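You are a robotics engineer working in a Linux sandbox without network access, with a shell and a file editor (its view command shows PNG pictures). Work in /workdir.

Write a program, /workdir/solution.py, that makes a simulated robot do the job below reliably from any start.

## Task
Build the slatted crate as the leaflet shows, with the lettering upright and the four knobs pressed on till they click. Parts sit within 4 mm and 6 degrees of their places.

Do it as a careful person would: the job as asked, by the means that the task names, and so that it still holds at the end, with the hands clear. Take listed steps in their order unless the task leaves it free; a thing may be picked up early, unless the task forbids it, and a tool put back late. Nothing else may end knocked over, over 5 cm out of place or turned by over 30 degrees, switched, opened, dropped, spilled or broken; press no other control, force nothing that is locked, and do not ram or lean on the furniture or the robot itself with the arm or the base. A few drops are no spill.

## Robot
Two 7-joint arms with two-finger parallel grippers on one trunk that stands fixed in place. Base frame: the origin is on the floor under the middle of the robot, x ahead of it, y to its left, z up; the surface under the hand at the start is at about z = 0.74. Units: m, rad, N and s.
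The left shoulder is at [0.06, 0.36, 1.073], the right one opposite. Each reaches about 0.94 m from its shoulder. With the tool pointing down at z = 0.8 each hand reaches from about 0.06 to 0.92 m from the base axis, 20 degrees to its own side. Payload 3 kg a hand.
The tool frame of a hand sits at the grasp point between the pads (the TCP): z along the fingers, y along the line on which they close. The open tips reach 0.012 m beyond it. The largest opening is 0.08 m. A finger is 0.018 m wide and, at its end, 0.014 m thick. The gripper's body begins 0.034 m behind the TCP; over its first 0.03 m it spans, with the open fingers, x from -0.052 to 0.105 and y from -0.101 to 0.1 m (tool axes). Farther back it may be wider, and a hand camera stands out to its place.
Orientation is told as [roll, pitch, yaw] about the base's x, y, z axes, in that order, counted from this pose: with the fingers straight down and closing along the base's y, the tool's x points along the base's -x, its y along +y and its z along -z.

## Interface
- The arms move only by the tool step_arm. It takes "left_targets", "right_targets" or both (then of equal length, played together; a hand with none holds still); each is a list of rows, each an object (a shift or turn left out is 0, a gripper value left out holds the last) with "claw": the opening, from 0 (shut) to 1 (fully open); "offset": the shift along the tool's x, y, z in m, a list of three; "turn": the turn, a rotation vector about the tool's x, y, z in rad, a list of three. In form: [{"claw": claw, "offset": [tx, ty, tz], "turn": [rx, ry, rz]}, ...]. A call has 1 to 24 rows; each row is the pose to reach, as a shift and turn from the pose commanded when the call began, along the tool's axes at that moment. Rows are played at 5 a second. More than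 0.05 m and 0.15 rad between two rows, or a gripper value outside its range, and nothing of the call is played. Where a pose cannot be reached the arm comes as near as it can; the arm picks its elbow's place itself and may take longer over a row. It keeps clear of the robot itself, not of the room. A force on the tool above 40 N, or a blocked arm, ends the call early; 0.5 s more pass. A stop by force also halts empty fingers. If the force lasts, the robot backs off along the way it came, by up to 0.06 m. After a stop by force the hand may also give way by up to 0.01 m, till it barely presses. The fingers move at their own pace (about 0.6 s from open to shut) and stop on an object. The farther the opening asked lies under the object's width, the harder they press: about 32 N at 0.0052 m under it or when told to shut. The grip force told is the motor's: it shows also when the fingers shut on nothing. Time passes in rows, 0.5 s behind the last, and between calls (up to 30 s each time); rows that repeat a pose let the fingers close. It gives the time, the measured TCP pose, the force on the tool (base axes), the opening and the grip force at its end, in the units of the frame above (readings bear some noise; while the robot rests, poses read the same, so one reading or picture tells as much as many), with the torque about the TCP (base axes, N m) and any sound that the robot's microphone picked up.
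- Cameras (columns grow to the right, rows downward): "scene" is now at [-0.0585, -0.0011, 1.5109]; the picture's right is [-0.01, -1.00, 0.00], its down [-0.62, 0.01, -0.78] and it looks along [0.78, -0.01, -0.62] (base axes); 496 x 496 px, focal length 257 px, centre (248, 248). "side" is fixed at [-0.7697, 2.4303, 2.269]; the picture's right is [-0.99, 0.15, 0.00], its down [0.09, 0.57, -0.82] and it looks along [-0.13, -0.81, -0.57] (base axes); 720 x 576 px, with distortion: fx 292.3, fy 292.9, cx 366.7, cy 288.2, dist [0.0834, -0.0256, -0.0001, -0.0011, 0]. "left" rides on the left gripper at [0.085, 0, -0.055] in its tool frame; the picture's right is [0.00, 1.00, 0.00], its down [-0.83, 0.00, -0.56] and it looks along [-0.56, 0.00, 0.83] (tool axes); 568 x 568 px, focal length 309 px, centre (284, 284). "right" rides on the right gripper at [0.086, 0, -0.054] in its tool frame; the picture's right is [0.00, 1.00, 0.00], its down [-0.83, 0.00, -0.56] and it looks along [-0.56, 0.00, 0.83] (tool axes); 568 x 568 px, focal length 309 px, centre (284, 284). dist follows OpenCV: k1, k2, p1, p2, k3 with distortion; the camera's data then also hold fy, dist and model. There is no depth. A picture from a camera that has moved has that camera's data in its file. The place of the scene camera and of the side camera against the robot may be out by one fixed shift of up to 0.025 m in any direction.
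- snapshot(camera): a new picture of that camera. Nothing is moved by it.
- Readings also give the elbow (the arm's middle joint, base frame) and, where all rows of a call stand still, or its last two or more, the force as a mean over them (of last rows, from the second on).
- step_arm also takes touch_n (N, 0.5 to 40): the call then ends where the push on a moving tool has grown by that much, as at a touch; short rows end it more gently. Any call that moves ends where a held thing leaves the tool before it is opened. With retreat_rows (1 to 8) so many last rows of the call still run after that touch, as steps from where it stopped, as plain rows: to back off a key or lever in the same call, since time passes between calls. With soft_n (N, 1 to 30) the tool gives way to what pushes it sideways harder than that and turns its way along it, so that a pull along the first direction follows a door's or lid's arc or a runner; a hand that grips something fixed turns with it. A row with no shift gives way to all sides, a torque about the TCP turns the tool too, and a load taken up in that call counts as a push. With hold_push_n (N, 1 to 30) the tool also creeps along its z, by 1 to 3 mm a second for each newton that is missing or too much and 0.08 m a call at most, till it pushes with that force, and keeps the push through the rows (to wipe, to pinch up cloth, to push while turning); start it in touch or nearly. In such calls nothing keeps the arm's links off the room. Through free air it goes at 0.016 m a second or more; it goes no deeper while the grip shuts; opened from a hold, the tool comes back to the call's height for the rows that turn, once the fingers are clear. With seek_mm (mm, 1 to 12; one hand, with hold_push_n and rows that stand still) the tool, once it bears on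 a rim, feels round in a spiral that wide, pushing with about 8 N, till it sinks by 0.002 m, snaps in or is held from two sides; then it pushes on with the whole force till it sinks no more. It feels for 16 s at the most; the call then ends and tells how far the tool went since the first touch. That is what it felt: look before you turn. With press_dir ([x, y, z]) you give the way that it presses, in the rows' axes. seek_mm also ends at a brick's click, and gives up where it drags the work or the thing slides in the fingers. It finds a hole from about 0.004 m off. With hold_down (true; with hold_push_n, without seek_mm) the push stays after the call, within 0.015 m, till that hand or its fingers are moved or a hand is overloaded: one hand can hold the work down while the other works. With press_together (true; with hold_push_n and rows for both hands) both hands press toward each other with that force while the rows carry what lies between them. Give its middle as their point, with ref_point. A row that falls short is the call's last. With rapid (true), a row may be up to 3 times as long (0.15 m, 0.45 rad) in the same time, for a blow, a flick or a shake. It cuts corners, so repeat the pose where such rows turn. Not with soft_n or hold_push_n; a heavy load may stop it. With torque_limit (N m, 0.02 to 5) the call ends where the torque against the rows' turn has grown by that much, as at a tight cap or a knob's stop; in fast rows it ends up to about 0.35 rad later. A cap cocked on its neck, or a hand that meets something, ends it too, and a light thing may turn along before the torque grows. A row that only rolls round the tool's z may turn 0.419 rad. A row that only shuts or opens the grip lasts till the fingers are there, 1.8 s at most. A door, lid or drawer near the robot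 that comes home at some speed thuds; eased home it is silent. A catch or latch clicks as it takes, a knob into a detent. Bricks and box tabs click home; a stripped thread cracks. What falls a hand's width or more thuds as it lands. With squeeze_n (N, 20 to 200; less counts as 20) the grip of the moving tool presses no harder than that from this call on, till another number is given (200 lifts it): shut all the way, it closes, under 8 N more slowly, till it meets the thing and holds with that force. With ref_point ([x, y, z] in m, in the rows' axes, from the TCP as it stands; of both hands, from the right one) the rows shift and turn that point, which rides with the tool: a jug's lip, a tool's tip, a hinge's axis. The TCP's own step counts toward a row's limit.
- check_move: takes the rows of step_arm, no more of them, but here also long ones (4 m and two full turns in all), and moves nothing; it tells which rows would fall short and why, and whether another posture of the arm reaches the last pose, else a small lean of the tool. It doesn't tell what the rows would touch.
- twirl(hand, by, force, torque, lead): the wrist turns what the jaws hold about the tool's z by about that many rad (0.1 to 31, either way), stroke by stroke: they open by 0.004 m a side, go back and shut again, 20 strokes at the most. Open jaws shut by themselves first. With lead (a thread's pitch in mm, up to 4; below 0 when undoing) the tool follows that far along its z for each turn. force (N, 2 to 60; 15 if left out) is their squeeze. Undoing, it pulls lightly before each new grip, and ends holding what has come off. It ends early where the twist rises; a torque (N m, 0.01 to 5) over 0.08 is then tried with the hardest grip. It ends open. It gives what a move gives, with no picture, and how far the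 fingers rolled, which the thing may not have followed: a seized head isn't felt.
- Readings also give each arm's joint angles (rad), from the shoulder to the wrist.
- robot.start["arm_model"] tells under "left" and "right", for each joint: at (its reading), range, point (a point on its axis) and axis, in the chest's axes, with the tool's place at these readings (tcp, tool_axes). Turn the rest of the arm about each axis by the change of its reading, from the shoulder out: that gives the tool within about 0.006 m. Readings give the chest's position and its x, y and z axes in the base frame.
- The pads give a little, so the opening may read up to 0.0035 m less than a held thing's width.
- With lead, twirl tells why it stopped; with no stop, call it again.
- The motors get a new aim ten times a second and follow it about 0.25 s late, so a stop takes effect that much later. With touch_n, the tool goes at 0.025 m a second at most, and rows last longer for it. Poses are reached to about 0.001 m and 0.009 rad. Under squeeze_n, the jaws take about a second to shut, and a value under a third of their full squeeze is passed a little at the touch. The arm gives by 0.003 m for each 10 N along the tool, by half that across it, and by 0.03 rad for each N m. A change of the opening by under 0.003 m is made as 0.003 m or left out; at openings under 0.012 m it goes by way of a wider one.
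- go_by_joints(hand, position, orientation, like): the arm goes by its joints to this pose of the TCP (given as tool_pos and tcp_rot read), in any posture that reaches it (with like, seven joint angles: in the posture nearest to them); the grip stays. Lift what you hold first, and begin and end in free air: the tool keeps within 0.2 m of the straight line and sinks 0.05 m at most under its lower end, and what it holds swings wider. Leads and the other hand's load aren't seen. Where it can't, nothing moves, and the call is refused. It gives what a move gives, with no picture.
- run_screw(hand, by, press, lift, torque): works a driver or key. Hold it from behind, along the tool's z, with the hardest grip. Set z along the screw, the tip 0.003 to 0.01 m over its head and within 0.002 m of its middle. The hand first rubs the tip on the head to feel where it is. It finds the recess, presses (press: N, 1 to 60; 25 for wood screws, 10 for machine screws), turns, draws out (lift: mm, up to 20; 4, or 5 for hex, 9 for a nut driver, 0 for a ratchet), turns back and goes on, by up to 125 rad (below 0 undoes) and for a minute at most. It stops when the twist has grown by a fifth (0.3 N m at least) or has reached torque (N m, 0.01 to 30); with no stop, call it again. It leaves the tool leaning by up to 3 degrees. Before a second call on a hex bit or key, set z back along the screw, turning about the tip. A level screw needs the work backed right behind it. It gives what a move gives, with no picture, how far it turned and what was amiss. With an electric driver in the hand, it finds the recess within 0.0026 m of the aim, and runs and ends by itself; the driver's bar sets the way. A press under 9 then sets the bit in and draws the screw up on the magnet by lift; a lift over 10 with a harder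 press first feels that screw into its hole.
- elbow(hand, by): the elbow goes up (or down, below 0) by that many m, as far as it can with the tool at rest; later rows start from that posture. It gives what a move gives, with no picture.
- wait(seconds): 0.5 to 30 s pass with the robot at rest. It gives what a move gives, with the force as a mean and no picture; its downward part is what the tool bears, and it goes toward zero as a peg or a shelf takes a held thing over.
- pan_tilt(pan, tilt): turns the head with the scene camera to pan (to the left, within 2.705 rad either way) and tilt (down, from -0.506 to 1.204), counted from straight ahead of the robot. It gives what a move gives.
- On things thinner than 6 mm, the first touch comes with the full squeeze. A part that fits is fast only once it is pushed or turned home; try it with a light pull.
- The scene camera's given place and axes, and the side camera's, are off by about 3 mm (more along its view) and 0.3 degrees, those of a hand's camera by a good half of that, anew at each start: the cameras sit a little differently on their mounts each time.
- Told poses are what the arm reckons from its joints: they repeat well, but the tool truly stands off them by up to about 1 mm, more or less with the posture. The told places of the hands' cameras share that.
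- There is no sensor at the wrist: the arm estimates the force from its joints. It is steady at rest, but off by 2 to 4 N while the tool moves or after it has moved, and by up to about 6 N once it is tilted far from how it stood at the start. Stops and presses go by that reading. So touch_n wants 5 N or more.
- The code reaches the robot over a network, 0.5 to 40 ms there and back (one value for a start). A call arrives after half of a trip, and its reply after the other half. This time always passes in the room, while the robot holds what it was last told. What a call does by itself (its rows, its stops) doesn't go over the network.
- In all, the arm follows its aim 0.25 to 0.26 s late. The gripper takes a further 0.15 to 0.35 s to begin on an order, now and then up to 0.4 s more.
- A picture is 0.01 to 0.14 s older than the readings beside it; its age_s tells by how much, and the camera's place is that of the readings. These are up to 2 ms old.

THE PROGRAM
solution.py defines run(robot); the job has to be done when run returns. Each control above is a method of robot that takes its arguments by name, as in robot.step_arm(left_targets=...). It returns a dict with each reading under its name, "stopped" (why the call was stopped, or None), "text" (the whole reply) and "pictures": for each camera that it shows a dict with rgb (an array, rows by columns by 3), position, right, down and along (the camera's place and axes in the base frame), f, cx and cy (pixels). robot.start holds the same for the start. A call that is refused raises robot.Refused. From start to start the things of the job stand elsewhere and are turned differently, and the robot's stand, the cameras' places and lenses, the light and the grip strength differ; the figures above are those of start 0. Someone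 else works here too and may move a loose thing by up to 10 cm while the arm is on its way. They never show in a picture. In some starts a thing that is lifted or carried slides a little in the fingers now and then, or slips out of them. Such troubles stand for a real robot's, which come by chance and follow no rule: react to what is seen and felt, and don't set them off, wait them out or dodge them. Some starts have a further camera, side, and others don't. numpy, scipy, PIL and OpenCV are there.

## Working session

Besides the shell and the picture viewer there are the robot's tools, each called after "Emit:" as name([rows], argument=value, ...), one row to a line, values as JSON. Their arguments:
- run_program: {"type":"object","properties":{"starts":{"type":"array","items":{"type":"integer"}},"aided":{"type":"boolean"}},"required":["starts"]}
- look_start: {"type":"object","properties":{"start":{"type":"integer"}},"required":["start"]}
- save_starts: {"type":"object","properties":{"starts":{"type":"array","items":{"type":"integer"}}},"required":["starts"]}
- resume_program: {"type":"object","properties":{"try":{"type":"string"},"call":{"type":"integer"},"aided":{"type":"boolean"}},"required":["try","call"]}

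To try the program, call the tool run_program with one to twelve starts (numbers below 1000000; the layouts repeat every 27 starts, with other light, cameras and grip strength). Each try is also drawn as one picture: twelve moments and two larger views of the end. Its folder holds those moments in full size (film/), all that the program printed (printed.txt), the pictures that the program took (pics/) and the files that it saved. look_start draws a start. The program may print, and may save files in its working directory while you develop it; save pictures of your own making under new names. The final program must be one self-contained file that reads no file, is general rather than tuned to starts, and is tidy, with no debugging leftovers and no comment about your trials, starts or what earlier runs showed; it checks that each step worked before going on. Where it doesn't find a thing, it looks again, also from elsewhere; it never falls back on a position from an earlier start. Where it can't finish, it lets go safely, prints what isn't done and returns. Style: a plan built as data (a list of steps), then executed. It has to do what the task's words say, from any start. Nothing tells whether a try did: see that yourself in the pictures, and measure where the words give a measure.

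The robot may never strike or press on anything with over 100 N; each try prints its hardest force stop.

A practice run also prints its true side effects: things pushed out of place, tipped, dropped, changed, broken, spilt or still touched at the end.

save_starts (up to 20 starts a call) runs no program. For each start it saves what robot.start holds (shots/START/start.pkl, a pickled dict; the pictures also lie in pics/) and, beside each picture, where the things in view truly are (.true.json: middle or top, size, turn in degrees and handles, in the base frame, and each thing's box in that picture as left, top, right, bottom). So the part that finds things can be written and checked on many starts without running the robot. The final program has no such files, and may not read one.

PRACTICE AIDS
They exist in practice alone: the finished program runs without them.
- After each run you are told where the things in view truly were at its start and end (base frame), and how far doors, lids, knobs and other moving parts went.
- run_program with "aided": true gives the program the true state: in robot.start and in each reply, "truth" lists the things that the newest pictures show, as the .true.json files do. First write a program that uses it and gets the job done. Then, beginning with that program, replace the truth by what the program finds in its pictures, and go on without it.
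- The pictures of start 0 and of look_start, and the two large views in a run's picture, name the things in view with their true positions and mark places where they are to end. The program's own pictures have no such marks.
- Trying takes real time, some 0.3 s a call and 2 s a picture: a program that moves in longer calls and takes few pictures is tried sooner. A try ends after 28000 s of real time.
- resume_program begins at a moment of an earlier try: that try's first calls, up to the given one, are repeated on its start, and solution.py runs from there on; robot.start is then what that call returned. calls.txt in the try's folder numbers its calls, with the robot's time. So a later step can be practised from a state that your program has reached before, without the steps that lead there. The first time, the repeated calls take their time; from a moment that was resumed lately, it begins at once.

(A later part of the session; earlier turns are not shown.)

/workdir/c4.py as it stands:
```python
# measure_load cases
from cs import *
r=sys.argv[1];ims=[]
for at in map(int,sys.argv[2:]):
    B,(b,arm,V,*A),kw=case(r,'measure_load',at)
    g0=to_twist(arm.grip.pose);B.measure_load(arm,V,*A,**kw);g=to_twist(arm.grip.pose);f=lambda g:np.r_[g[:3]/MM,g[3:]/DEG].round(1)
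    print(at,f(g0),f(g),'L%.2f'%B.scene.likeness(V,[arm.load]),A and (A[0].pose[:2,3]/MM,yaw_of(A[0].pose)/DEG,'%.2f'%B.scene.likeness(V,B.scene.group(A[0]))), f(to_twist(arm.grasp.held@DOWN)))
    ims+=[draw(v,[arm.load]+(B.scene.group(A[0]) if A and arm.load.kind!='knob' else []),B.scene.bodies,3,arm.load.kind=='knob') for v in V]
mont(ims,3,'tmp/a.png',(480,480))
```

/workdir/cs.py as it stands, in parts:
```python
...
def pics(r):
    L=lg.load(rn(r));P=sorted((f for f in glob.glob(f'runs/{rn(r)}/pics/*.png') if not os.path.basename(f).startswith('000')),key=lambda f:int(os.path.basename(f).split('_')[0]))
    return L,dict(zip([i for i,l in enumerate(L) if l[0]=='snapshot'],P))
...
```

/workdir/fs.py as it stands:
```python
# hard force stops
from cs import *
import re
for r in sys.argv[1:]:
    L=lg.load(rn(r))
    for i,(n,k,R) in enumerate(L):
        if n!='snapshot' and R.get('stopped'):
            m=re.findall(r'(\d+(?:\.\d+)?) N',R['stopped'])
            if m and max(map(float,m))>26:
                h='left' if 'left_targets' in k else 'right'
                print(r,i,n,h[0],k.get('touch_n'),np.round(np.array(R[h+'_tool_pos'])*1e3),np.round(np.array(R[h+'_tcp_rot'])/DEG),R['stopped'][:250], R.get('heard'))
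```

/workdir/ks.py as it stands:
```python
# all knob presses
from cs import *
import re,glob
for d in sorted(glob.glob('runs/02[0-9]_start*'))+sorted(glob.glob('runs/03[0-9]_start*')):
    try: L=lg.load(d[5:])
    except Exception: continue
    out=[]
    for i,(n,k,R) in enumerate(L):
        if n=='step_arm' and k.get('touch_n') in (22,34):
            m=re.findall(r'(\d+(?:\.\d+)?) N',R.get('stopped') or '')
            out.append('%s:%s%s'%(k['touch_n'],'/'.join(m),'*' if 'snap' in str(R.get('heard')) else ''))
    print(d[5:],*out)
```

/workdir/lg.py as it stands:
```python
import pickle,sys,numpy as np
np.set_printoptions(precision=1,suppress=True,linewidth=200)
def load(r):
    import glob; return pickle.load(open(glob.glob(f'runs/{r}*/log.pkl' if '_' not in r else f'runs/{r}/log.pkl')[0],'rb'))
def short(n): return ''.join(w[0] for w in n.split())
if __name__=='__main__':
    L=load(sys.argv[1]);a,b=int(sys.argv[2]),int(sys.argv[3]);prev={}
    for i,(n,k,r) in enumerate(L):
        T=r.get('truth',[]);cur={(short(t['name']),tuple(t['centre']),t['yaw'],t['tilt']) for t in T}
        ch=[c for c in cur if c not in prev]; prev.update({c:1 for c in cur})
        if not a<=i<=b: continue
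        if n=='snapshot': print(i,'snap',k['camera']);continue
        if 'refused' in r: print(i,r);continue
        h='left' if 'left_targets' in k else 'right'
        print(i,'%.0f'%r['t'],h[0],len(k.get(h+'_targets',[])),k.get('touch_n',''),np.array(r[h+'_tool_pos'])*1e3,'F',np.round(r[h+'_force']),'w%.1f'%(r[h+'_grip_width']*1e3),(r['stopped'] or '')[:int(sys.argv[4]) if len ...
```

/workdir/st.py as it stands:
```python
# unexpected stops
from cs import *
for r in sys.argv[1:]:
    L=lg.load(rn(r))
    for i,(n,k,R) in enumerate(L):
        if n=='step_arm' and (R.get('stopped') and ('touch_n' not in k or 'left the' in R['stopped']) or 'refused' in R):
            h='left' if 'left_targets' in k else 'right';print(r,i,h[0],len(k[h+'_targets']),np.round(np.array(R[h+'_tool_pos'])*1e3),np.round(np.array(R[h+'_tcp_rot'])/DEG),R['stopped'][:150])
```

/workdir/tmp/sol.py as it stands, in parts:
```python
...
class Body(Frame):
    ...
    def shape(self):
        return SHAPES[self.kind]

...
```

```bash
cd /workdir && python ks.py | tail -14; python fs.py 112; python st.py 112; ls runs/027_start112/film; python c3.py 112 190 500
```

```text
026_start110
026_start86
026_start89
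026_start92
026_start95
026_start97
027_start100
027_start102
027_start107
027_start111
027_start112
027_start114
027_start115
027_start98
112 426 step_arm r None [ 644. -271.  755.] [  1.  48. 121.] stopped in row 1 (right hand): the force on the tool passed its limit at 40 N (the readings are from after the stop); the commanded pose is now the measured one None
112 208 l 6 [658. 381. 801.] [  0.   0. -88.] stopped in row 6 (left hand): the held thing left the tool; the commanded pose is now the measured one
112 263 l 6 [831. 384. 801.] [ -0.  -0. -65.] stopped in row 6 (left hand): the held thing left the tool; the commanded pose is now the measured one
112 386 r 15 [ 630. -134.  854.] [  0. -18.  59.] stopped in row 5 (right hand): the held thing left the tool; the commanded pose is now the measured one
112 426 r 3 [ 644. -271.  755.] [  1.  48. 121.] stopped in row 1 (right hand): the force on the tool passed its limit at 40 N (the readings are from after the stop); the commanded pose is now the me
00_0s.png
01_28s.png
02_101s.png
03_130s.png
04_164s.png
05_238s.png
06_298s.png
07_420s.png
08_521s.png
09_648s.png
10_893s.png
11_961s.png
>f | 201:LGS2 201:l^! 221:track=0.90 | 221:LGS2 l^ >f | 238:SGS1 l^ >f | 256:SGS2 256:l^! 276:track=0.93 | 276:SGS2 l^ >f | 293:B1 r^b(627,-233,746) >f | 310:B2 r^b(616,-434,745) >f | 327:K1 r^k(732,-395,750) >f | 343:K2 r^k(556,-325,750) >f | 360:K3 l^k(576,-126,750) >f | 377:K4 r^k(630,-133,750) 385:>f! 401:track=0.82 | 401:K4 r^k(669,-138,752 89°) 407:>(646,-274 90°) r^k(647,-274,752 90°) 420:>(646,-274 15°) r^k(646,-273,750) >f 442:finish 
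```

```bash
cd /workdir && sed -i 's/in (22,34)/in (19,31)/; s#runs/02\[0-9\]#runs/02[6-9]#' ks.py; python ks.py; python lg.py 027_start112 402 442 40 | grep -v snap; python - <<'E'
import lg,numpy as np
L=lg.load('027_start112')
for i in range(403,432):
    n,k,R=L[i]
    if n=='step_arm' and 'right_targets' in k: print(i,np.round(np.array(R['right_tcp_rot'])*57.3),end='; ')
E
```

```text
026_start110 19:* 19:* 19:* 19:*
026_start86 19:* 19:* 19:* 19:*
026_start89 19:* 19:* 19:* 19:*
026_start92 19:* 19:* 19:* 19:*
026_start95 19:* 19:* 19:* 19:*
026_start97 19:* 19:* 19:* 19:*
027_start100 19:* 19:* 19:* 19:*
027_start102 19:* 19:* 19:* 19:*
027_start107 19:* 19:* 19:* 19:*
027_start111 19:* 19:* 19:* 19:*
027_start112 19:* 19: 31:* 19:* 19:*
027_start114 19:* 19:* 19:* 19:*
027_start115 19:* 19:* 19: 31:* 19:*
027_start98 19:* 19:* 19:* 19:*
402 879 r 9  [ 671.3 -139.7  804.6] F [-0. -1.  1.] w38.2 
404 880 r 3  [ 670.9 -138.8  783.6] F [-0. -1.  1.] w38.2 
405 882 r 7 7 [ 671.2 -138.9  756.4] F [ 0. -1.  1.] w38.2 
406 884 r 3  [ 671.2 -138.9  756.3] F [ 0. -1.  1.] w20.7 
407 886 r 6  [ 671.2 -139.4  784.1] F [-1. -0.  1.] w20.7 
408 892 r 24  [ 653.  -240.3  805.6] F [2. 0. 2.] w20.7 
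409 895 r 10  [ 646.8 -277.1  787.3] F [0. 1. 2.] w20.7 
411 896 r 2  [ 646.5 -276.7  780.5] F [-0. -0.  3.] w20.7 
412 899 r 8 7 [ 646.7 -277.4  754.6] F [0. 1. 4.] w20.7 
413 900 r 3  [ 647.  -278.2  754.6] F [1. 0. 4.] w38.2 
414 902 r 4  [ 646.4 -277.3  789.3] F [2. 1. 2.] w38.6 
415 906 r 20  [ 646.9 -273.8  801.7] F [ 1. -1.  2.] w41.7 
417 908 r 3  [ 649.1 -278.7  781.2] F [-1.  0.  3.] w41.7 
418 910 r 6 7 [ 648.8 -278.4  756.6] F [ 0. -1.  2.] w41.7 
419 911 r 3  [ 648.8 -278.5  756.5] F [ 0. -1.  2.] w23.0 
420 913 r 6  [ 648.7 -279.   784.7] F [-0. -1.  1.] w23.0 
421 918 r 23  [ 645.3 -270.   791.6] F [-1. -1.  3.] w23.0 
422 920 r 0  [ 645.5 -270.1  791.7] F [-1. -1.  2.] w23.0 
424 922 r 3  [ 644.7 -271.4  781.7] F [-2. -1.  3.] w23.0 
425 924 r 8 7 [ 644.9 -271.   755.4] F [-1. -1.  4.] w23.0 
426 925 r 3  [ 644.1 -271.   755.3] F [-1. -0.  2.] w39.0 stopped in row 1 (right hand): the force
427 926 r 4  [ 643.9 -271.1  787.1] F [-0. -1.  2.] w39.0 
428 930 r 15  [ 647.8 -273.1  799.5] F [-0. -0.  1.] w41.7 
430 931 r 3  [ 645.7 -267.9  778. ] F [ 0. -1.  2.] w41.7 
431 933 r 6 7 [ 645.7 -268.2  755.9] F [ 1. -0.  2.] w41.7 
432 934 r 3  [ 645.8 -268.2  756. ] F [ 1. -0.  1.] w23.0 
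433 936 r 6  [ 645.6 -268.   783.3] F [0. 1. 1.] w23.0 
434 939 r 15  [756.9 -32.1 905.2] F [-0. -1.  0.] w23.0 
435 943 l 13  [ 707.3  152.8 1007. ] F [ 0.  1. -2.] w80.0 
438 945 r 2  [757.  -31.1 899.8] F [ 1. -0.  2.] w23.0 
439 947 r 7 7 [757.3 -31.1 882.2] F [-1. -2.  6.] w23.0 
440 950 r 20 19 [757.2 -30.8 878.9] F [-1. -1.  2.] w23.0 stopped in row 13 (right hand): the forc
441 952 r 3  [757.1 -31.  878.5] F [-0. -1.  2.] w42.1 
442 953 r 4  [756.8 -31.1 908.6] F [ 0. -0. -0.] w42.1 
404 [ -0. -20. 131.]; 405 [  0. -20. 131.]; 406 [  0. -20. 131.]; 407 [  0. -20. 131.]; 408 [ 33.  22. -25.]; 409 [ -0.  48. -90.]; 411 [ -0.  48. -90.]; 412 [ -0.  48. -90.]; 413 [  0.  48. -90.]; 414 [ -0.  48. -90.]; 415 [ -0. -26.  -0.]; 417 [ -0. -26.  -0.]; 418 [ -0. -26.  -0.]; 419 [ -0. -26.  -0.]; 420 [ -0. -26.  -0.]; 421 [  0.  48. 120.]; 424 [  1.  48. 121.]; 425 [  1.  48. 121.]; 426 [  1.  48. 121.]; 427 [  1.  48. 121.]; 428 [ 0. -0. 60.]; 430 [ 0. -0. 60.]; 431 [ 0. -0. 60.]; 
```

```bash
cd /workdir && grep -n "'finger'\|'palm'\|'camera'\|def hand_points" -A3 src/a_geometry.py src/e_planning.py | head -70; python - <<'E'
import lg,numpy as np
L=lg.load('027_start112')
for i in (412,413,425,426):
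    n,k,R=L[i]; print(i,k['right_targets'][-1],{x:R[x] for x in R if x.startswith('right') and 'joint' not in x},R.get('heard'))
E
python c4.py 112 410 423
```

```text
src/a_geometry.py:269:    'finger': Shape('white', [], [(-9, 9, 0, 15, -7, 12), (-10, 10, 9, 21, -15, -7), (-11, 11, 12, 27, -34, -15)]),
src/a_geometry.py:270:    'palm': Shape('white', [], [(-19, 19, -101, 101, -60, -34), (-28, 28, -101, 101, -105, -60),
src/a_geometry.py-271-                                (-52, -18, -17, 17, -83, -43), (-44, 44, -90, 90, -150, -105),
src/a_geometry.py-272-                                (-46, 46, -46, 46, -285, -150)], spacing=5.0),
src/a_geometry.py:273:    'camera': Shape('white', [], [(75, 111, -13, 13, -84, -48), (55, 80, -6, 6, -88, -68),
src/a_geometry.py-274-                                  (28, 55, -6, 6, -100, -79)]),
src/a_geometry.py-275-}
src/a_geometry.py-276-
--
src/e_planning.py:71:def hand_points(opening):
src/e_planning.py-72-    """Points on the fingers, and on the rest of the hand."""
src/e_planning.py-73-    skins = [body.skin for body in hand_bodies(None, opening)]
src/e_planning.py-74-    return np.vstack(skins[:2]), np.vstack(skins[2:])
412 {'offset': [-0.019858715871795996, 0.0002011237506601704, 0.017697706526761503], 'turn': [-9.172687421892861e-05, -0.0008927928509121745, -0.0006101924678495151]} {'right_tool_pos': [0.6467, -0.2774, 0.7546], 'right_tcp_rot': [-0.002, 0.84, -1.573], 'right_force': [0.4, 1.1, 4.3], 'right_wrist_torque': [-0.3, 0.46, -0.18], 'right_grip_width': 0.0207, 'right_finger_force': 28.8, 'right_elbow': [0.3401, -0.325, 1.2369]} None
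413 {'offset': [0.0, 0.0, 0.0], 'turn': [0.0, 0.0, 0.0], 'claw': 0.48250000000000004} {'right_tool_pos': [0.647, -0.2782, 0.7546], 'right_tcp_rot': [0.0, 0.84, -1.573], 'right_force': [0.9, 0.2, 4.4], 'right_mean force': [0.42, 0.43, 4.4], 'right_wrist_torque': [-0.34, 0.44, -0.24], 'right_grip_width': 0.0382, 'right_finger_force': 0.1, 'right_elbow': [0.3401, -0.325, 1.2369]} None
425 {'offset': [-0.019678163007067373, -0.00050319017990752, 0.01790966553433415], 'turn': [-0.0011219474136143833, 0.0015701918871496112, 0.0009892149383020426]} {'right_tool_pos': [0.6449, -0.271, 0.7554], 'right_tcp_rot': [0.012, 0.834, 2.114], 'right_force': [-0.8, -0.7, 4.2], 'right_wrist_torque': [0.35, -0.36, 0.1], 'right_grip_width': 0.023, 'right_finger_force': 28.7, 'right_elbow': [0.2789, -0.182, 1.2369]} None
426 {'offset': [0.0, 0.0, 0.0], 'turn': [0.0, 0.0, 0.0], 'claw': 0.525} {'right_tool_pos': [0.6441, -0.271, 0.7553], 'right_tcp_rot': [0.009, 0.836, 2.113], 'right_force': [-0.7, -0.4, 2.2], 'right_mean force': [-1.57, -0.73, 5.55], 'right_wrist_torque': [0.36, -0.26, 0.05], 'right_grip_width': 0.039, 'right_finger_force': 0.1, 'right_elbow': [0.2791, -0.181, 1.2369]} None
410 [ 0.3  0.   0.3  0.  -0.   0. ] [ 0.9  0.  -0.5 -0.  -0.   0. ] L0.77 [] [  3.9   2.2   0.  -77.6  54.3 -54.3]
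423 [-0.2  0.  -0.   0.   0.1  0. ] [-1.6  0.   0.   0.   0.2  0.6] L0.75 [] [ 4.5  0.   0.   0.  64.   0. ]
```

```bash
cd /workdir && cat > ends.py <<'E'
# end views: zoom of the last film frame and the last watcher picture
import sys,glob,cv2,os,numpy as np
ims=[]
for s in sys.argv[1:]:
    d=sorted(glob.glob(f'runs/*_start{s}'))[-1]
    a=cv2.imread(sorted(glob.glob(d+'/film/*.png'))[-1]);h,w=a.shape[:2]
    a=a[int(.36*h):int(.62*h),int(.36*w):int(.62*w)]
    P=sorted(glob.glob(d+'/pics/*.png'),key=lambda f:int(os.path.basename(f).split('_')[0]))
    b=cv2.imread(P[-2])[110:,55:-55]
    im=np.hstack([cv2.resize(x,(300,300),interpolation=cv2.INTER_CUBIC) for x in (a,b)])
    cv2.putText(im,str(s),(4,20),0,.7,(0,255,255),2);ims.append(im)
while len(ims)%3: ims.append(0*ims[0])
cv2.imwrite('tmp/ends.png',np.vstack([np.hstack(ims[i:i+3]) for i in range(0,len(ims),3)]))
E
python ends.py 110 86 89 92 95 97 98 102 107 100 111 112 114 115 106
```

```text
(no output)
```

View /workdir/tmp/ends.png

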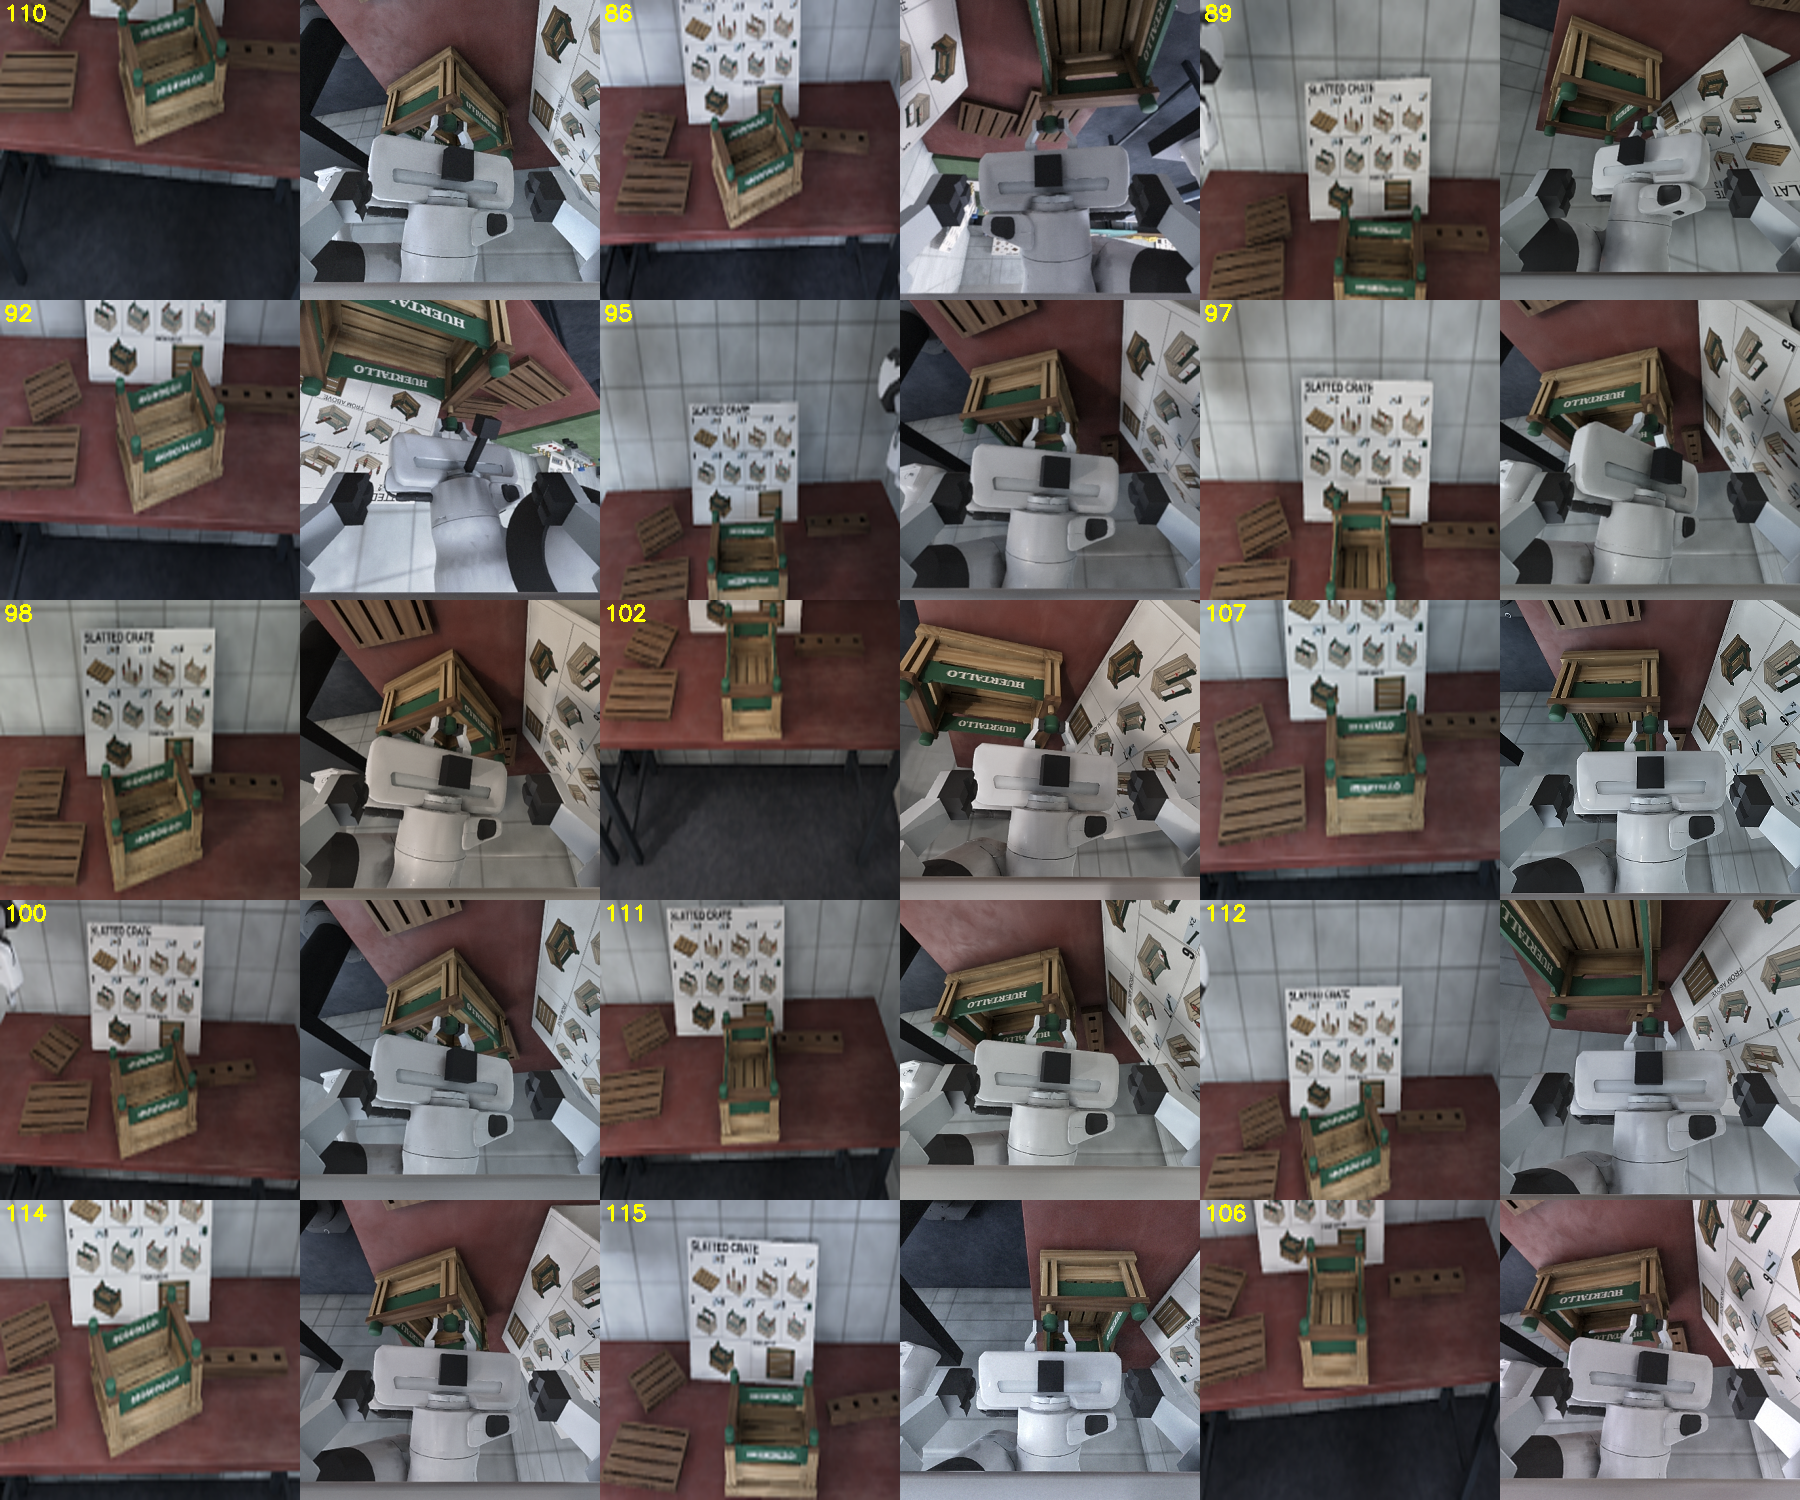

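```bash
cd /workdir; sed -i 's/b=cv2.imread(P\[-2\])\[110:,55:-55\]/b=cv2.imread(P[-2])[:400,84:-84][::-1,::-1]/; s/a=a\[int(.36\*h):int(.62\*h),int(.36\*w):int(.62\*w)\]/a=a[int(.33*h):int(.69*h),int(.33*w):int(.69*w)]/' ends.py; cat src/a_geometry.py; sed -n 220,300p src/b_vision.py
```

```text
"""Build the slatted crate: posts, plain slats, green slats, carrying bars, knobs.

Parts are found by colour in the hand cameras' pictures and measured by fitting their edges.
The job is a list of steps (see make_plan); each step is checked by touch and sight.
"""
import heapq
import itertools
from collections import namedtuple
from contextlib import suppress
from functools import lru_cache, partial

import cv2
import numpy as np
from scipy.spatial import cKDTree
from scipy.spatial.transform import Rotation

MM = 0.001
DEG = np.pi / 180
TABLE_Z = 0.74
UP = np.array([0.0, 0.0, 1.0])
NUDGES = np.array([[0, 0], [1, 0], [-1, 0], [0, 1], [0, -1]])


class Trouble(Exception):
    """A step did not go as it should."""


class OutOfReach(Trouble):
    """A hand cannot get where it should."""


class NoWay(OutOfReach):
    """A hand has not set out, for want of a path."""


class Dropped(Trouble):
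    """A hand has lost its load."""


# ---------------------------------------------------------------- poses

def shift(x=0.0, y=0.0, z=0.0):
    pose = np.eye(4)
    pose[:3, 3] = x, y, z
    return pose


def turn(x=0.0, y=0.0, z=0.0):
    pose = np.eye(4)
    pose[:3, :3] = cv2.Rodrigues(np.array([x, y, z], float))[0]
    return pose


def inv(pose):
    out = np.eye(4)
    out[:3, :3] = pose[:3, :3].T
    out[:3, 3] = -pose[:3, 3] @ pose[:3, :3]
    return out


def apply(pose, points):
    return np.asarray(points) @ pose[:3, :3].T + pose[:3, 3]


def spread(poses, points):
    """The points at each of the poses."""
    return points @ poses[:, :3, :3].transpose(0, 2, 1) + poses[:, None, :3, 3]


def from_twist(twist):
    return shift(*twist[:3]) @ turn(*twist[3:])


def to_twist(pose):
    return np.r_[pose[:3, 3], Rotation.from_matrix(pose[:3, :3]).as_rotvec()]


def between(a, b, share):
    """The pose that share of the way from a to b."""
    return a @ from_twist(to_twist(inv(a) @ b) * share)


def raised(pose, height):
    return shift(z=height) @ pose


def yaw_of(pose):
    return np.arctan2(pose[1, 0], pose[0, 0])


def wrap(angle):
    return (angle + np.pi) % (2 * np.pi) - np.pi


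def norm(vectors):
    return np.linalg.norm(vectors, axis=-1)


def unit(vectors):
    return vectors / np.maximum(norm(vectors), 1e-12)[..., None]


def ramp(value, low, high):
    return np.clip((value - low) / (high - low), 0, 1)


class Frame:
    """A pose, told in the frame that carries it (the base frame if there is none)."""

    def __init__(self, pose, parent=None):
        self.pose, self.parent = pose, parent

    @property
    def world(self):
        return self.pose if self.parent is None else self.parent.world @ self.pose

    def chain(self):
        return [self] + (self.parent.chain() if self.parent else [])

    def attach(self, parent):
        world = self.world
        self.parent, self.pose = parent, world if parent is None else inv(parent.world) @ world


def restore(poses):
    for frame, pose in poses.items():
        frame.pose = pose


# ---------------------------------------------------------------- shapes (given in mm)

class Shape:
    """Points along a thing's edges, to match with pictures, and boxes that make up its bulk."""

    def __init__(self, colour, edges, boxes, holes=(), spacing=3.0):
        self.colour = colour
        self.boxes, self.holes = (np.reshape(rows, (-1, 3, 2)).transpose(0, 2, 1) * MM for rows in (boxes, holes))
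        rows = []
        for a, b, normal_a, normal_b in edges:
            count = max(1, int(norm(b - a) / spacing))
            for share in (np.arange(count) + 0.5) / count:
                rows.append([(a + (b - a) * share) * MM, (b - a) / count * MM, normal_a, normal_b])
        self.points, self.steps, self.normal_a, self.normal_b = np.reshape(rows, (-1, 4, 3)).transpose(1, 0, 2)
        self.sharp = (self.normal_a * self.normal_b).sum(1) < np.cos(40 * DEG)
        self.skin = np.vstack([self.box_skin(low, high, 2 * spacing * MM) for low, high in self.boxes])
        self.core = np.vstack([self.box_skin(low + 1.5 * MM, high - 1.5 * MM, 2 * spacing * MM)
                               for low, high in self.boxes])
        self.low, self.high = self.skin.min(0), self.skin.max(0)
        self.middle = (self.low + self.high) / 2
        self.corners = np.array(list(itertools.product(*zip(self.low, self.high))))

    @staticmethod
    def box_skin(low, high, spacing):
        axes = [np.linspace(a, b, int(np.ceil((b - a) / spacing)) + 1) for a, b in zip(low, high)]
        grid = np.stack(np.meshgrid(*axes), -1).reshape(-1, 3)
        return grid[(np.isclose(grid, low) | np.isclose(grid, high)).any(1)]


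def oblong(x0, x1, y0, y1, z):
    return np.array([[x0, y0, z], [x1, y0, z], [x1, y1, z], [x0, y1, z]], float)


def square(half, z, x=0.0, y=0.0):
    return oblong(x - half, x + half, y - half, y + half, z)


def circle(radius, z, x=0.0, sides=20):
    angle = np.arange(sides) * 2 * np.pi / sides
    return np.c_[x + radius * np.cos(angle), radius * np.sin(angle), np.full(sides, float(z))]


def solid(*rings):
    """Edges (ends and the normals of both faces) of the solid through these anticlockwise rings."""
    axis = unit(rings[-1].mean(0) - rings[0].mean(0))
    count = len(rings[0])
    walls = [unit(np.cross(np.roll(a, -1, 0) - a, b - a)) for a, b in zip(rings, rings[1:])]
    faces = [[-axis] * count] + walls + [[axis] * count]
    edges = []
    for level, ring in enumerate(rings):
        for i in range(count):
            edges.append((ring[i], ring[(i + 1) % count], faces[level][i], faces[level + 1][i]))
            if level < len(walls):
                edges.append((ring[i], rings[level + 1][i], walls[level][i - 1], walls[level][i]))
    return edges


def rim(ring, facing=UP):
    """Edges of a hole in a face; they show whenever that face does."""
    return [(a, b, facing, -facing) for a, b in zip(ring, np.roll(ring, -1, 0))]


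def block(x0, x1, y0, y1, z0, z1):
    return solid(oblong(x0, x1, y0, y1, z0), oblong(x0, x1, y0, y1, z1))


CORNERS = [(x, y) for x in (-108, 108) for y in (-73, 73)]
SLAT_SLOTS = [shift(0, y * MM, 26 * MM) for y in (-57, -19, 19, 57)]
SLOTS = {'post rack': [shift(x * MM, 0, 24 * MM) for x in (-99, -33, 33, 99)],
         'long rack': SLAT_SLOTS, 'short rack': SLAT_SLOTS}


def floor_shape():
    bulk = (-126, 126, -91, 91, 0, 24)
    edges = block(*bulk)
    for x, y in CORNERS:
        edges += rim(square(8.3, 24, x, y))
    for y in (-52.5, -17.5, 17.5, 52.5):
        edges += [(np.array([-90, y + side * 2, 24]), np.array([90, y + side * 2, 24]), UP, np.array([0, -side, 0]))
                  for side in (-1, 1)]
    return Shape('light', edges, [bulk], [(x - 10, x + 10, y - 10, y + 10, 0, 24) for x, y in CORNERS])


def post_shape():
    edges = solid(square(6, -21), square(8, -18), square(8, 0))
    edges += solid(circle(5, 89), circle(5, 110.5), circle(3.3, 113))
    boxes = [(-7.5, 7.5, -7.5, 7.5, -21, 0), (-7, 7, -7, 7, 0, 88), (-4.5, 4.5, -4.5, 4.5, 88, 113)]
    for x, y in itertools.product((-8.25, 8.25), repeat=2):
        edges += solid(square(4.75, 0, x, y), square(4.75, 86, x, y), square(3.55, 89, x, y))
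        boxes.append((x - 4.75, x + 4.75, y - 4.75, y + 4.75, 0, 88))
    return Shape('light', edges, boxes)


def slat_shape(colour, half):
    quarter = [(half, 20), (half - 1.2, 22), (half - 19.5, 22), (half - 24, 17)]
    upper = quarter + [(-x, z) for x, z in quarter[::-1]]
    outline = upper + [(-x, -z) for x, z in upper]
    edges = solid(*[np.array([(x, y, z) for x, z in outline], float) for y in (3, -3)])
    return Shape(colour, edges, [(-half, half, -3, 3, -17, 17), (-half, 20 - half, -3, 3, -22, 22),
                                 (half - 20, half, -3, 3, -22, 22)])


def bar_shape():
    bulk = (-90, 90, -13, 13, -6, 6)
    edges = block(*bulk)
    for x, side in itertools.product((-73, 73), (-1, 1)):
        edges += rim(circle(5.9, 6 * side, x), side * UP)
    return Shape('wood', edges, [bulk])


def knob_shape():
    profile = [(11, -10.5), (11.7, -10.2), (12, -9.5), (12, 6.7), (11.2, 8.7), (9.2, 9.5)]
    edges = solid(*[circle(radius, z, sides=28) for radius, z in profile])
    edges += rim(circle(5.3, -10.5), -UP)
    return Shape('green', edges, [(-11, 11, -5, 5, -10.5, 10), (-5, 5, -11, 11, -10.5, 10),
                                  (-8.5, 8.5, -8.5, 8.5, -10.5, 10)], [(-5, 5, -5, 5, -11, 4)], spacing=2.0)


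def rack_shape(kind, half_x, half_y, height, slot_x, slot_y):
    bulk = (-half_x, half_x, -half_y, half_y, 0, height)
    holes = [(x - slot_x, x + slot_x, y - slot_y, y + slot_y, 0, height) for x, y in np.array(SLOTS[kind])[:, :2, 3] / MM]
    return Shape('wood', sum((rim(oblong(*hole[:4], height)) for hole in holes), block(*bulk)), [bulk], holes)


def leaflet_shape():
    """A board that leans back on its stand; the origin is in the middle of its lower edge."""
    steps = [(8.75 * i + 4, 150, -210, 210, 24 * i, 24 * (i + 1)) for i in range(12)]
    face = np.array([[0, 210, 2], [0, -210, 2], [104, -210, 286], [104, 210, 286]], float)
    return Shape('white', rim(face, np.array([-0.94, 0, 0.34])), steps, spacing=8.0)


SHAPES = {
    'floor': floor_shape(), 'post': post_shape(), 'bar': bar_shape(), 'knob': knob_shape(),
    'long plain slat': slat_shape('light', 100), 'long green slat': slat_shape('green', 100),
    'short plain slat': slat_shape('light', 65), 'short green slat': slat_shape('green', 65),
    'post rack': rack_shape('post rack', 125, 26, 24, 9, 9),
    'long rack': rack_shape('long rack', 110, 70, 16, 101.5, 3.5),
    'short rack': rack_shape('short rack', 75, 70, 16, 66.5, 3.5), 'leaflet': leaflet_shape(),
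    'leaflet edge': Shape('white', [], [(0, 30, -210, 210, -1, 3)], spacing=8.0),
    'finger': Shape('white', [], [(-9, 9, 0, 15, -7, 12), (-10, 10, 9, 21, -15, -7), (-11, 11, 12, 27, -34, -15)]),
    'palm': Shape('white', [], [(-19, 19, -101, 101, -60, -34), (-28, 28, -101, 101, -105, -60),
                                (-52, -18, -17, 17, -83, -43), (-44, 44, -90, 90, -150, -105),
                                (-46, 46, -46, 46, -285, -150)], spacing=5.0),
    'camera': Shape('white', [], [(75, 111, -13, 13, -84, -48), (55, 80, -6, 6, -88, -68),
                                  (28, 55, -6, 6, -100, -79)]),
}


class Body(Frame):
    """A thing of a known shape. Parts in a rack or in the crate have it as their parent."""

    def __init__(self, kind, pose, parent=None):
        super().__init__(pose, parent)
        self.kind = kind

    @property
    def shape(self):
        return SHAPES[self.kind]

    @property
    def middle(self):
        return apply(self.world, self.shape.middle)

    @property
    def skin(self):
        return apply(self.world, self.shape.skin)

    def levelled(self, pose):
        """The pose nearest to the given one in which the body rests on the table."""
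        pose = self.unrolled(pose)
        rising = pose[2, :3]
        pose = pose @ turn(*np.cross(unit(rising * (np.abs(rising) == np.abs(rising).max())), rising))
        return raised(pose, TABLE_Z - apply(pose, self.shape.points)[:, 2].min())

    def unrolled(self, pose):
        """A knob on its side is taken to have its x axis on top."""
        rolls = self.kind == 'knob' and abs(pose[2, 2]) < 0.7
        return pose @ turn(z=np.arctan2(pose[2, 1], pose[2, 0])) if rolls else pose

    def apart(self, a, b):
        """How far the body's corners lie apart at two poses."""
        return norm(apply(a, self.shape.corners) - apply(b, self.shape.corners)).max()


def within(bodies, points, margin=0.0):
    """Which points lie in one of the bodies."""
    inside = np.zeros(points.shape[:-1], bool)
    for body in bodies:
        local = apply(inv(body.world), points)[..., None, :]
        in_bulk, in_hole = (((local > boxes[:, 0] - margin) & (local < boxes[:, 1] + margin)).all(-1).any(-1)
                            for boxes in (body.shape.boxes, body.shape.holes))
        inside |= in_bulk & ~in_hole
    return inside


def clashes(shape, poses, bodies):
    """At which of the poses a part would be sunk in the table or in other bodies."""
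    points = spread(poses, shape.core[np.linspace(0, len(shape.core) - 1, 40).astype(int)])
    return (points[..., 2].min(1) < TABLE_Z - 2.5 * MM) | (within(bodies, points).mean(1) > 0.17)


def spins(kind):
    """The turns about its upright that leave a part as it was."""
    count = {'post': 4, 'knob': 12}.get(kind, 2)
    return [turn(z=2 * np.pi * i / count) for i in range(count)]


def crate_places(spots, height, yaw=0.0):
    return [shift(x * MM, y * MM, height * MM) @ turn(z=yaw) for x, y in spots]


LONG_SIDES, SHORT_SIDES = [(0, -73), (0, 73)], [(-108, 0), (108, 0)]
# The parts in the leaflet's order, with their poses on the crate's floor.
PLACES = {
    'post': crate_places(CORNERS, 24),
    'long plain slat': crate_places(LONG_SIDES, 46), 'short plain slat': crate_places(SHORT_SIDES, 46, np.pi / 2),
    'long green slat': crate_places(LONG_SIDES, 90), 'short green slat': crate_places(SHORT_SIDES, 90, np.pi / 2),
    'bar': crate_places(SHORT_SIDES, 119, np.pi / 2), 'knob': crate_places(CORNERS, 135.5),
}


def as_delivered(kind):
    """A thing as it stands on the table, followed by what it holds."""
    thing = Body(kind, shift(z=TABLE_Z - SHAPES[kind].low[2]))
    if kind == 'post rack':
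        return [thing] + [Body('post', slot, thing) for slot in SLOTS[kind]]
    kinds = [kind.replace('rack', colour + ' slat') for colour in ('plain', 'plain', 'green', 'green')]
    return [thing] + [Body(slat, slot, thing) for slat, slot in zip(kinds, SLOTS.get(kind, []))]
            rays = view.camera[:3, 3] - points
            yield view.read(view.colours[colour], pixels), view.read(mask, pixels) / (rays ** 2).sum(2) ** 2

    def layer(self, colour, height):
        key = colour, round(height / MM)
        if key not in self.layers:
            values, weights = map(np.array, zip(*self.readings(colour, height)))
            self.layers[key] = ((values * weights).sum(0) / (weights.sum(0) + 1)).astype(np.float32)
        return self.layers[key]

    def pattern(self, bodies):
        """What the bodies look like from above: (colour, height, stencil) for each level."""
        centre = bodies[0].middle[:2]
        radius = max(norm(apply(body.world, body.shape.corners)[:, :2] - centre).max() for body in bodies)
        half = 3 * int(radius / self.CELL + 6) + 1
        tops = [(apply(body.world, list(itertools.product(*box.T))), body.shape.colour)
                for body in bodies for box in body.shape.boxes]
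        label = np.zeros((2 * half + 1, 2 * half + 1), np.uint8)
        levels = []
        for corners, colour in sorted(tops, key=lambda top: top[0][:, 2].max()):
            height = corners[:, 2].max()
            level = next((old for old in levels if old[0] == colour and height - old[1] < 6 * MM), (colour, height))
            levels += [level] * (level not in levels)
            outline = np.round((corners[:, 1::-1] - centre[::-1]) / MM + half).astype(np.int32)
            cv2.fillConvexPoly(label, cv2.convexHull(outline), levels.index(level) + 1)
        pattern = []
        for number, (colour, height) in enumerate(levels, 1):
            inside = label == number
            alike = np.isin(label, [i for i, level in enumerate(levels, 1) if level[0] == colour])
            if number == 1 and len(bodies) > 1:
                colour, inside, alike = 'part', label > 0, label > 0
            around = cv2.dilate(inside.astype(np.uint8), np.ones((21, 21), np.uint8)).astype(bool) & ~alike
            if inside.sum() > 60 and around.sum() > 60:
                pattern.append((colour, height, (inside / inside.sum() - around / around.sum()).astype(np.float32)))
        return pattern

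    def find(self, bodies, turns, count=3, allowed=1.0):
        """The likeliest poses of bodies[0], with the rest riding on it, shifted and turned on the table."""
        pattern = self.pattern(bodies)
        best, best_turn = np.full(self.SIZE, -1.0), np.zeros(self.SIZE)
        for angle in turns:
            score = 0
            for colour, height, stencil in pattern:
                size = len(stencil)
                spin = cv2.getRotationMatrix2D((size // 2, size // 2), angle / DEG, 1)
                kernel = cv2.resize(cv2.warpAffine(stencil, spin, (size, size)), (size // 3, size // 3),
                                    interpolation=cv2.INTER_AREA) * 9 / len(pattern)
                score = score + cv2.filter2D(self.layer(colour, height), -1, kernel, borderType=cv2.BORDER_CONSTANT)
            best_turn[score > best] = angle
            best = np.maximum(best, score)
        best = best * allowed
        centred = shift(*-bodies[0].middle[:2]) @ bodies[0].world
        found = []
        for _ in range(count):
            cell = np.unravel_index(np.argmax(best), self.SIZE)
            found.append((best[cell], shift(*self.places[cell]) @ turn(z=best_turn[cell]) @ centred))
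            best[norm(self.places - self.places[cell]) < 20 * MM] = -1
        return found

    def table(self):
        red = np.max([values * (weights > 1) for values, weights in self.readings('table', TABLE_Z)], 0)
        red = cv2.morphologyEx((red > 0.5).astype(np.uint8), cv2.MORPH_OPEN, np.ones((9, 9), np.uint8))
        centre, size, angle = cv2.minAreaRect(self.places[red > 0].astype(np.float32))
        across = (angle + 90 * (size[0] > size[1]) + 90) % 180 - 90
        return Table(shift(*centre, TABLE_Z) @ turn(z=across * DEG), np.sort(size) / 2)


class Table(namedtuple('Table', 'pose half')):
    """The table's top; its x axis points to the wall behind it."""

    def inset(self, points):
        """How far the points lie inside the table's edge."""
        local = (points[..., :2] - self.pose[:2, 3]) @ self.pose[:2, :2]
        return (self.half - np.abs(local)).min(-1)
```

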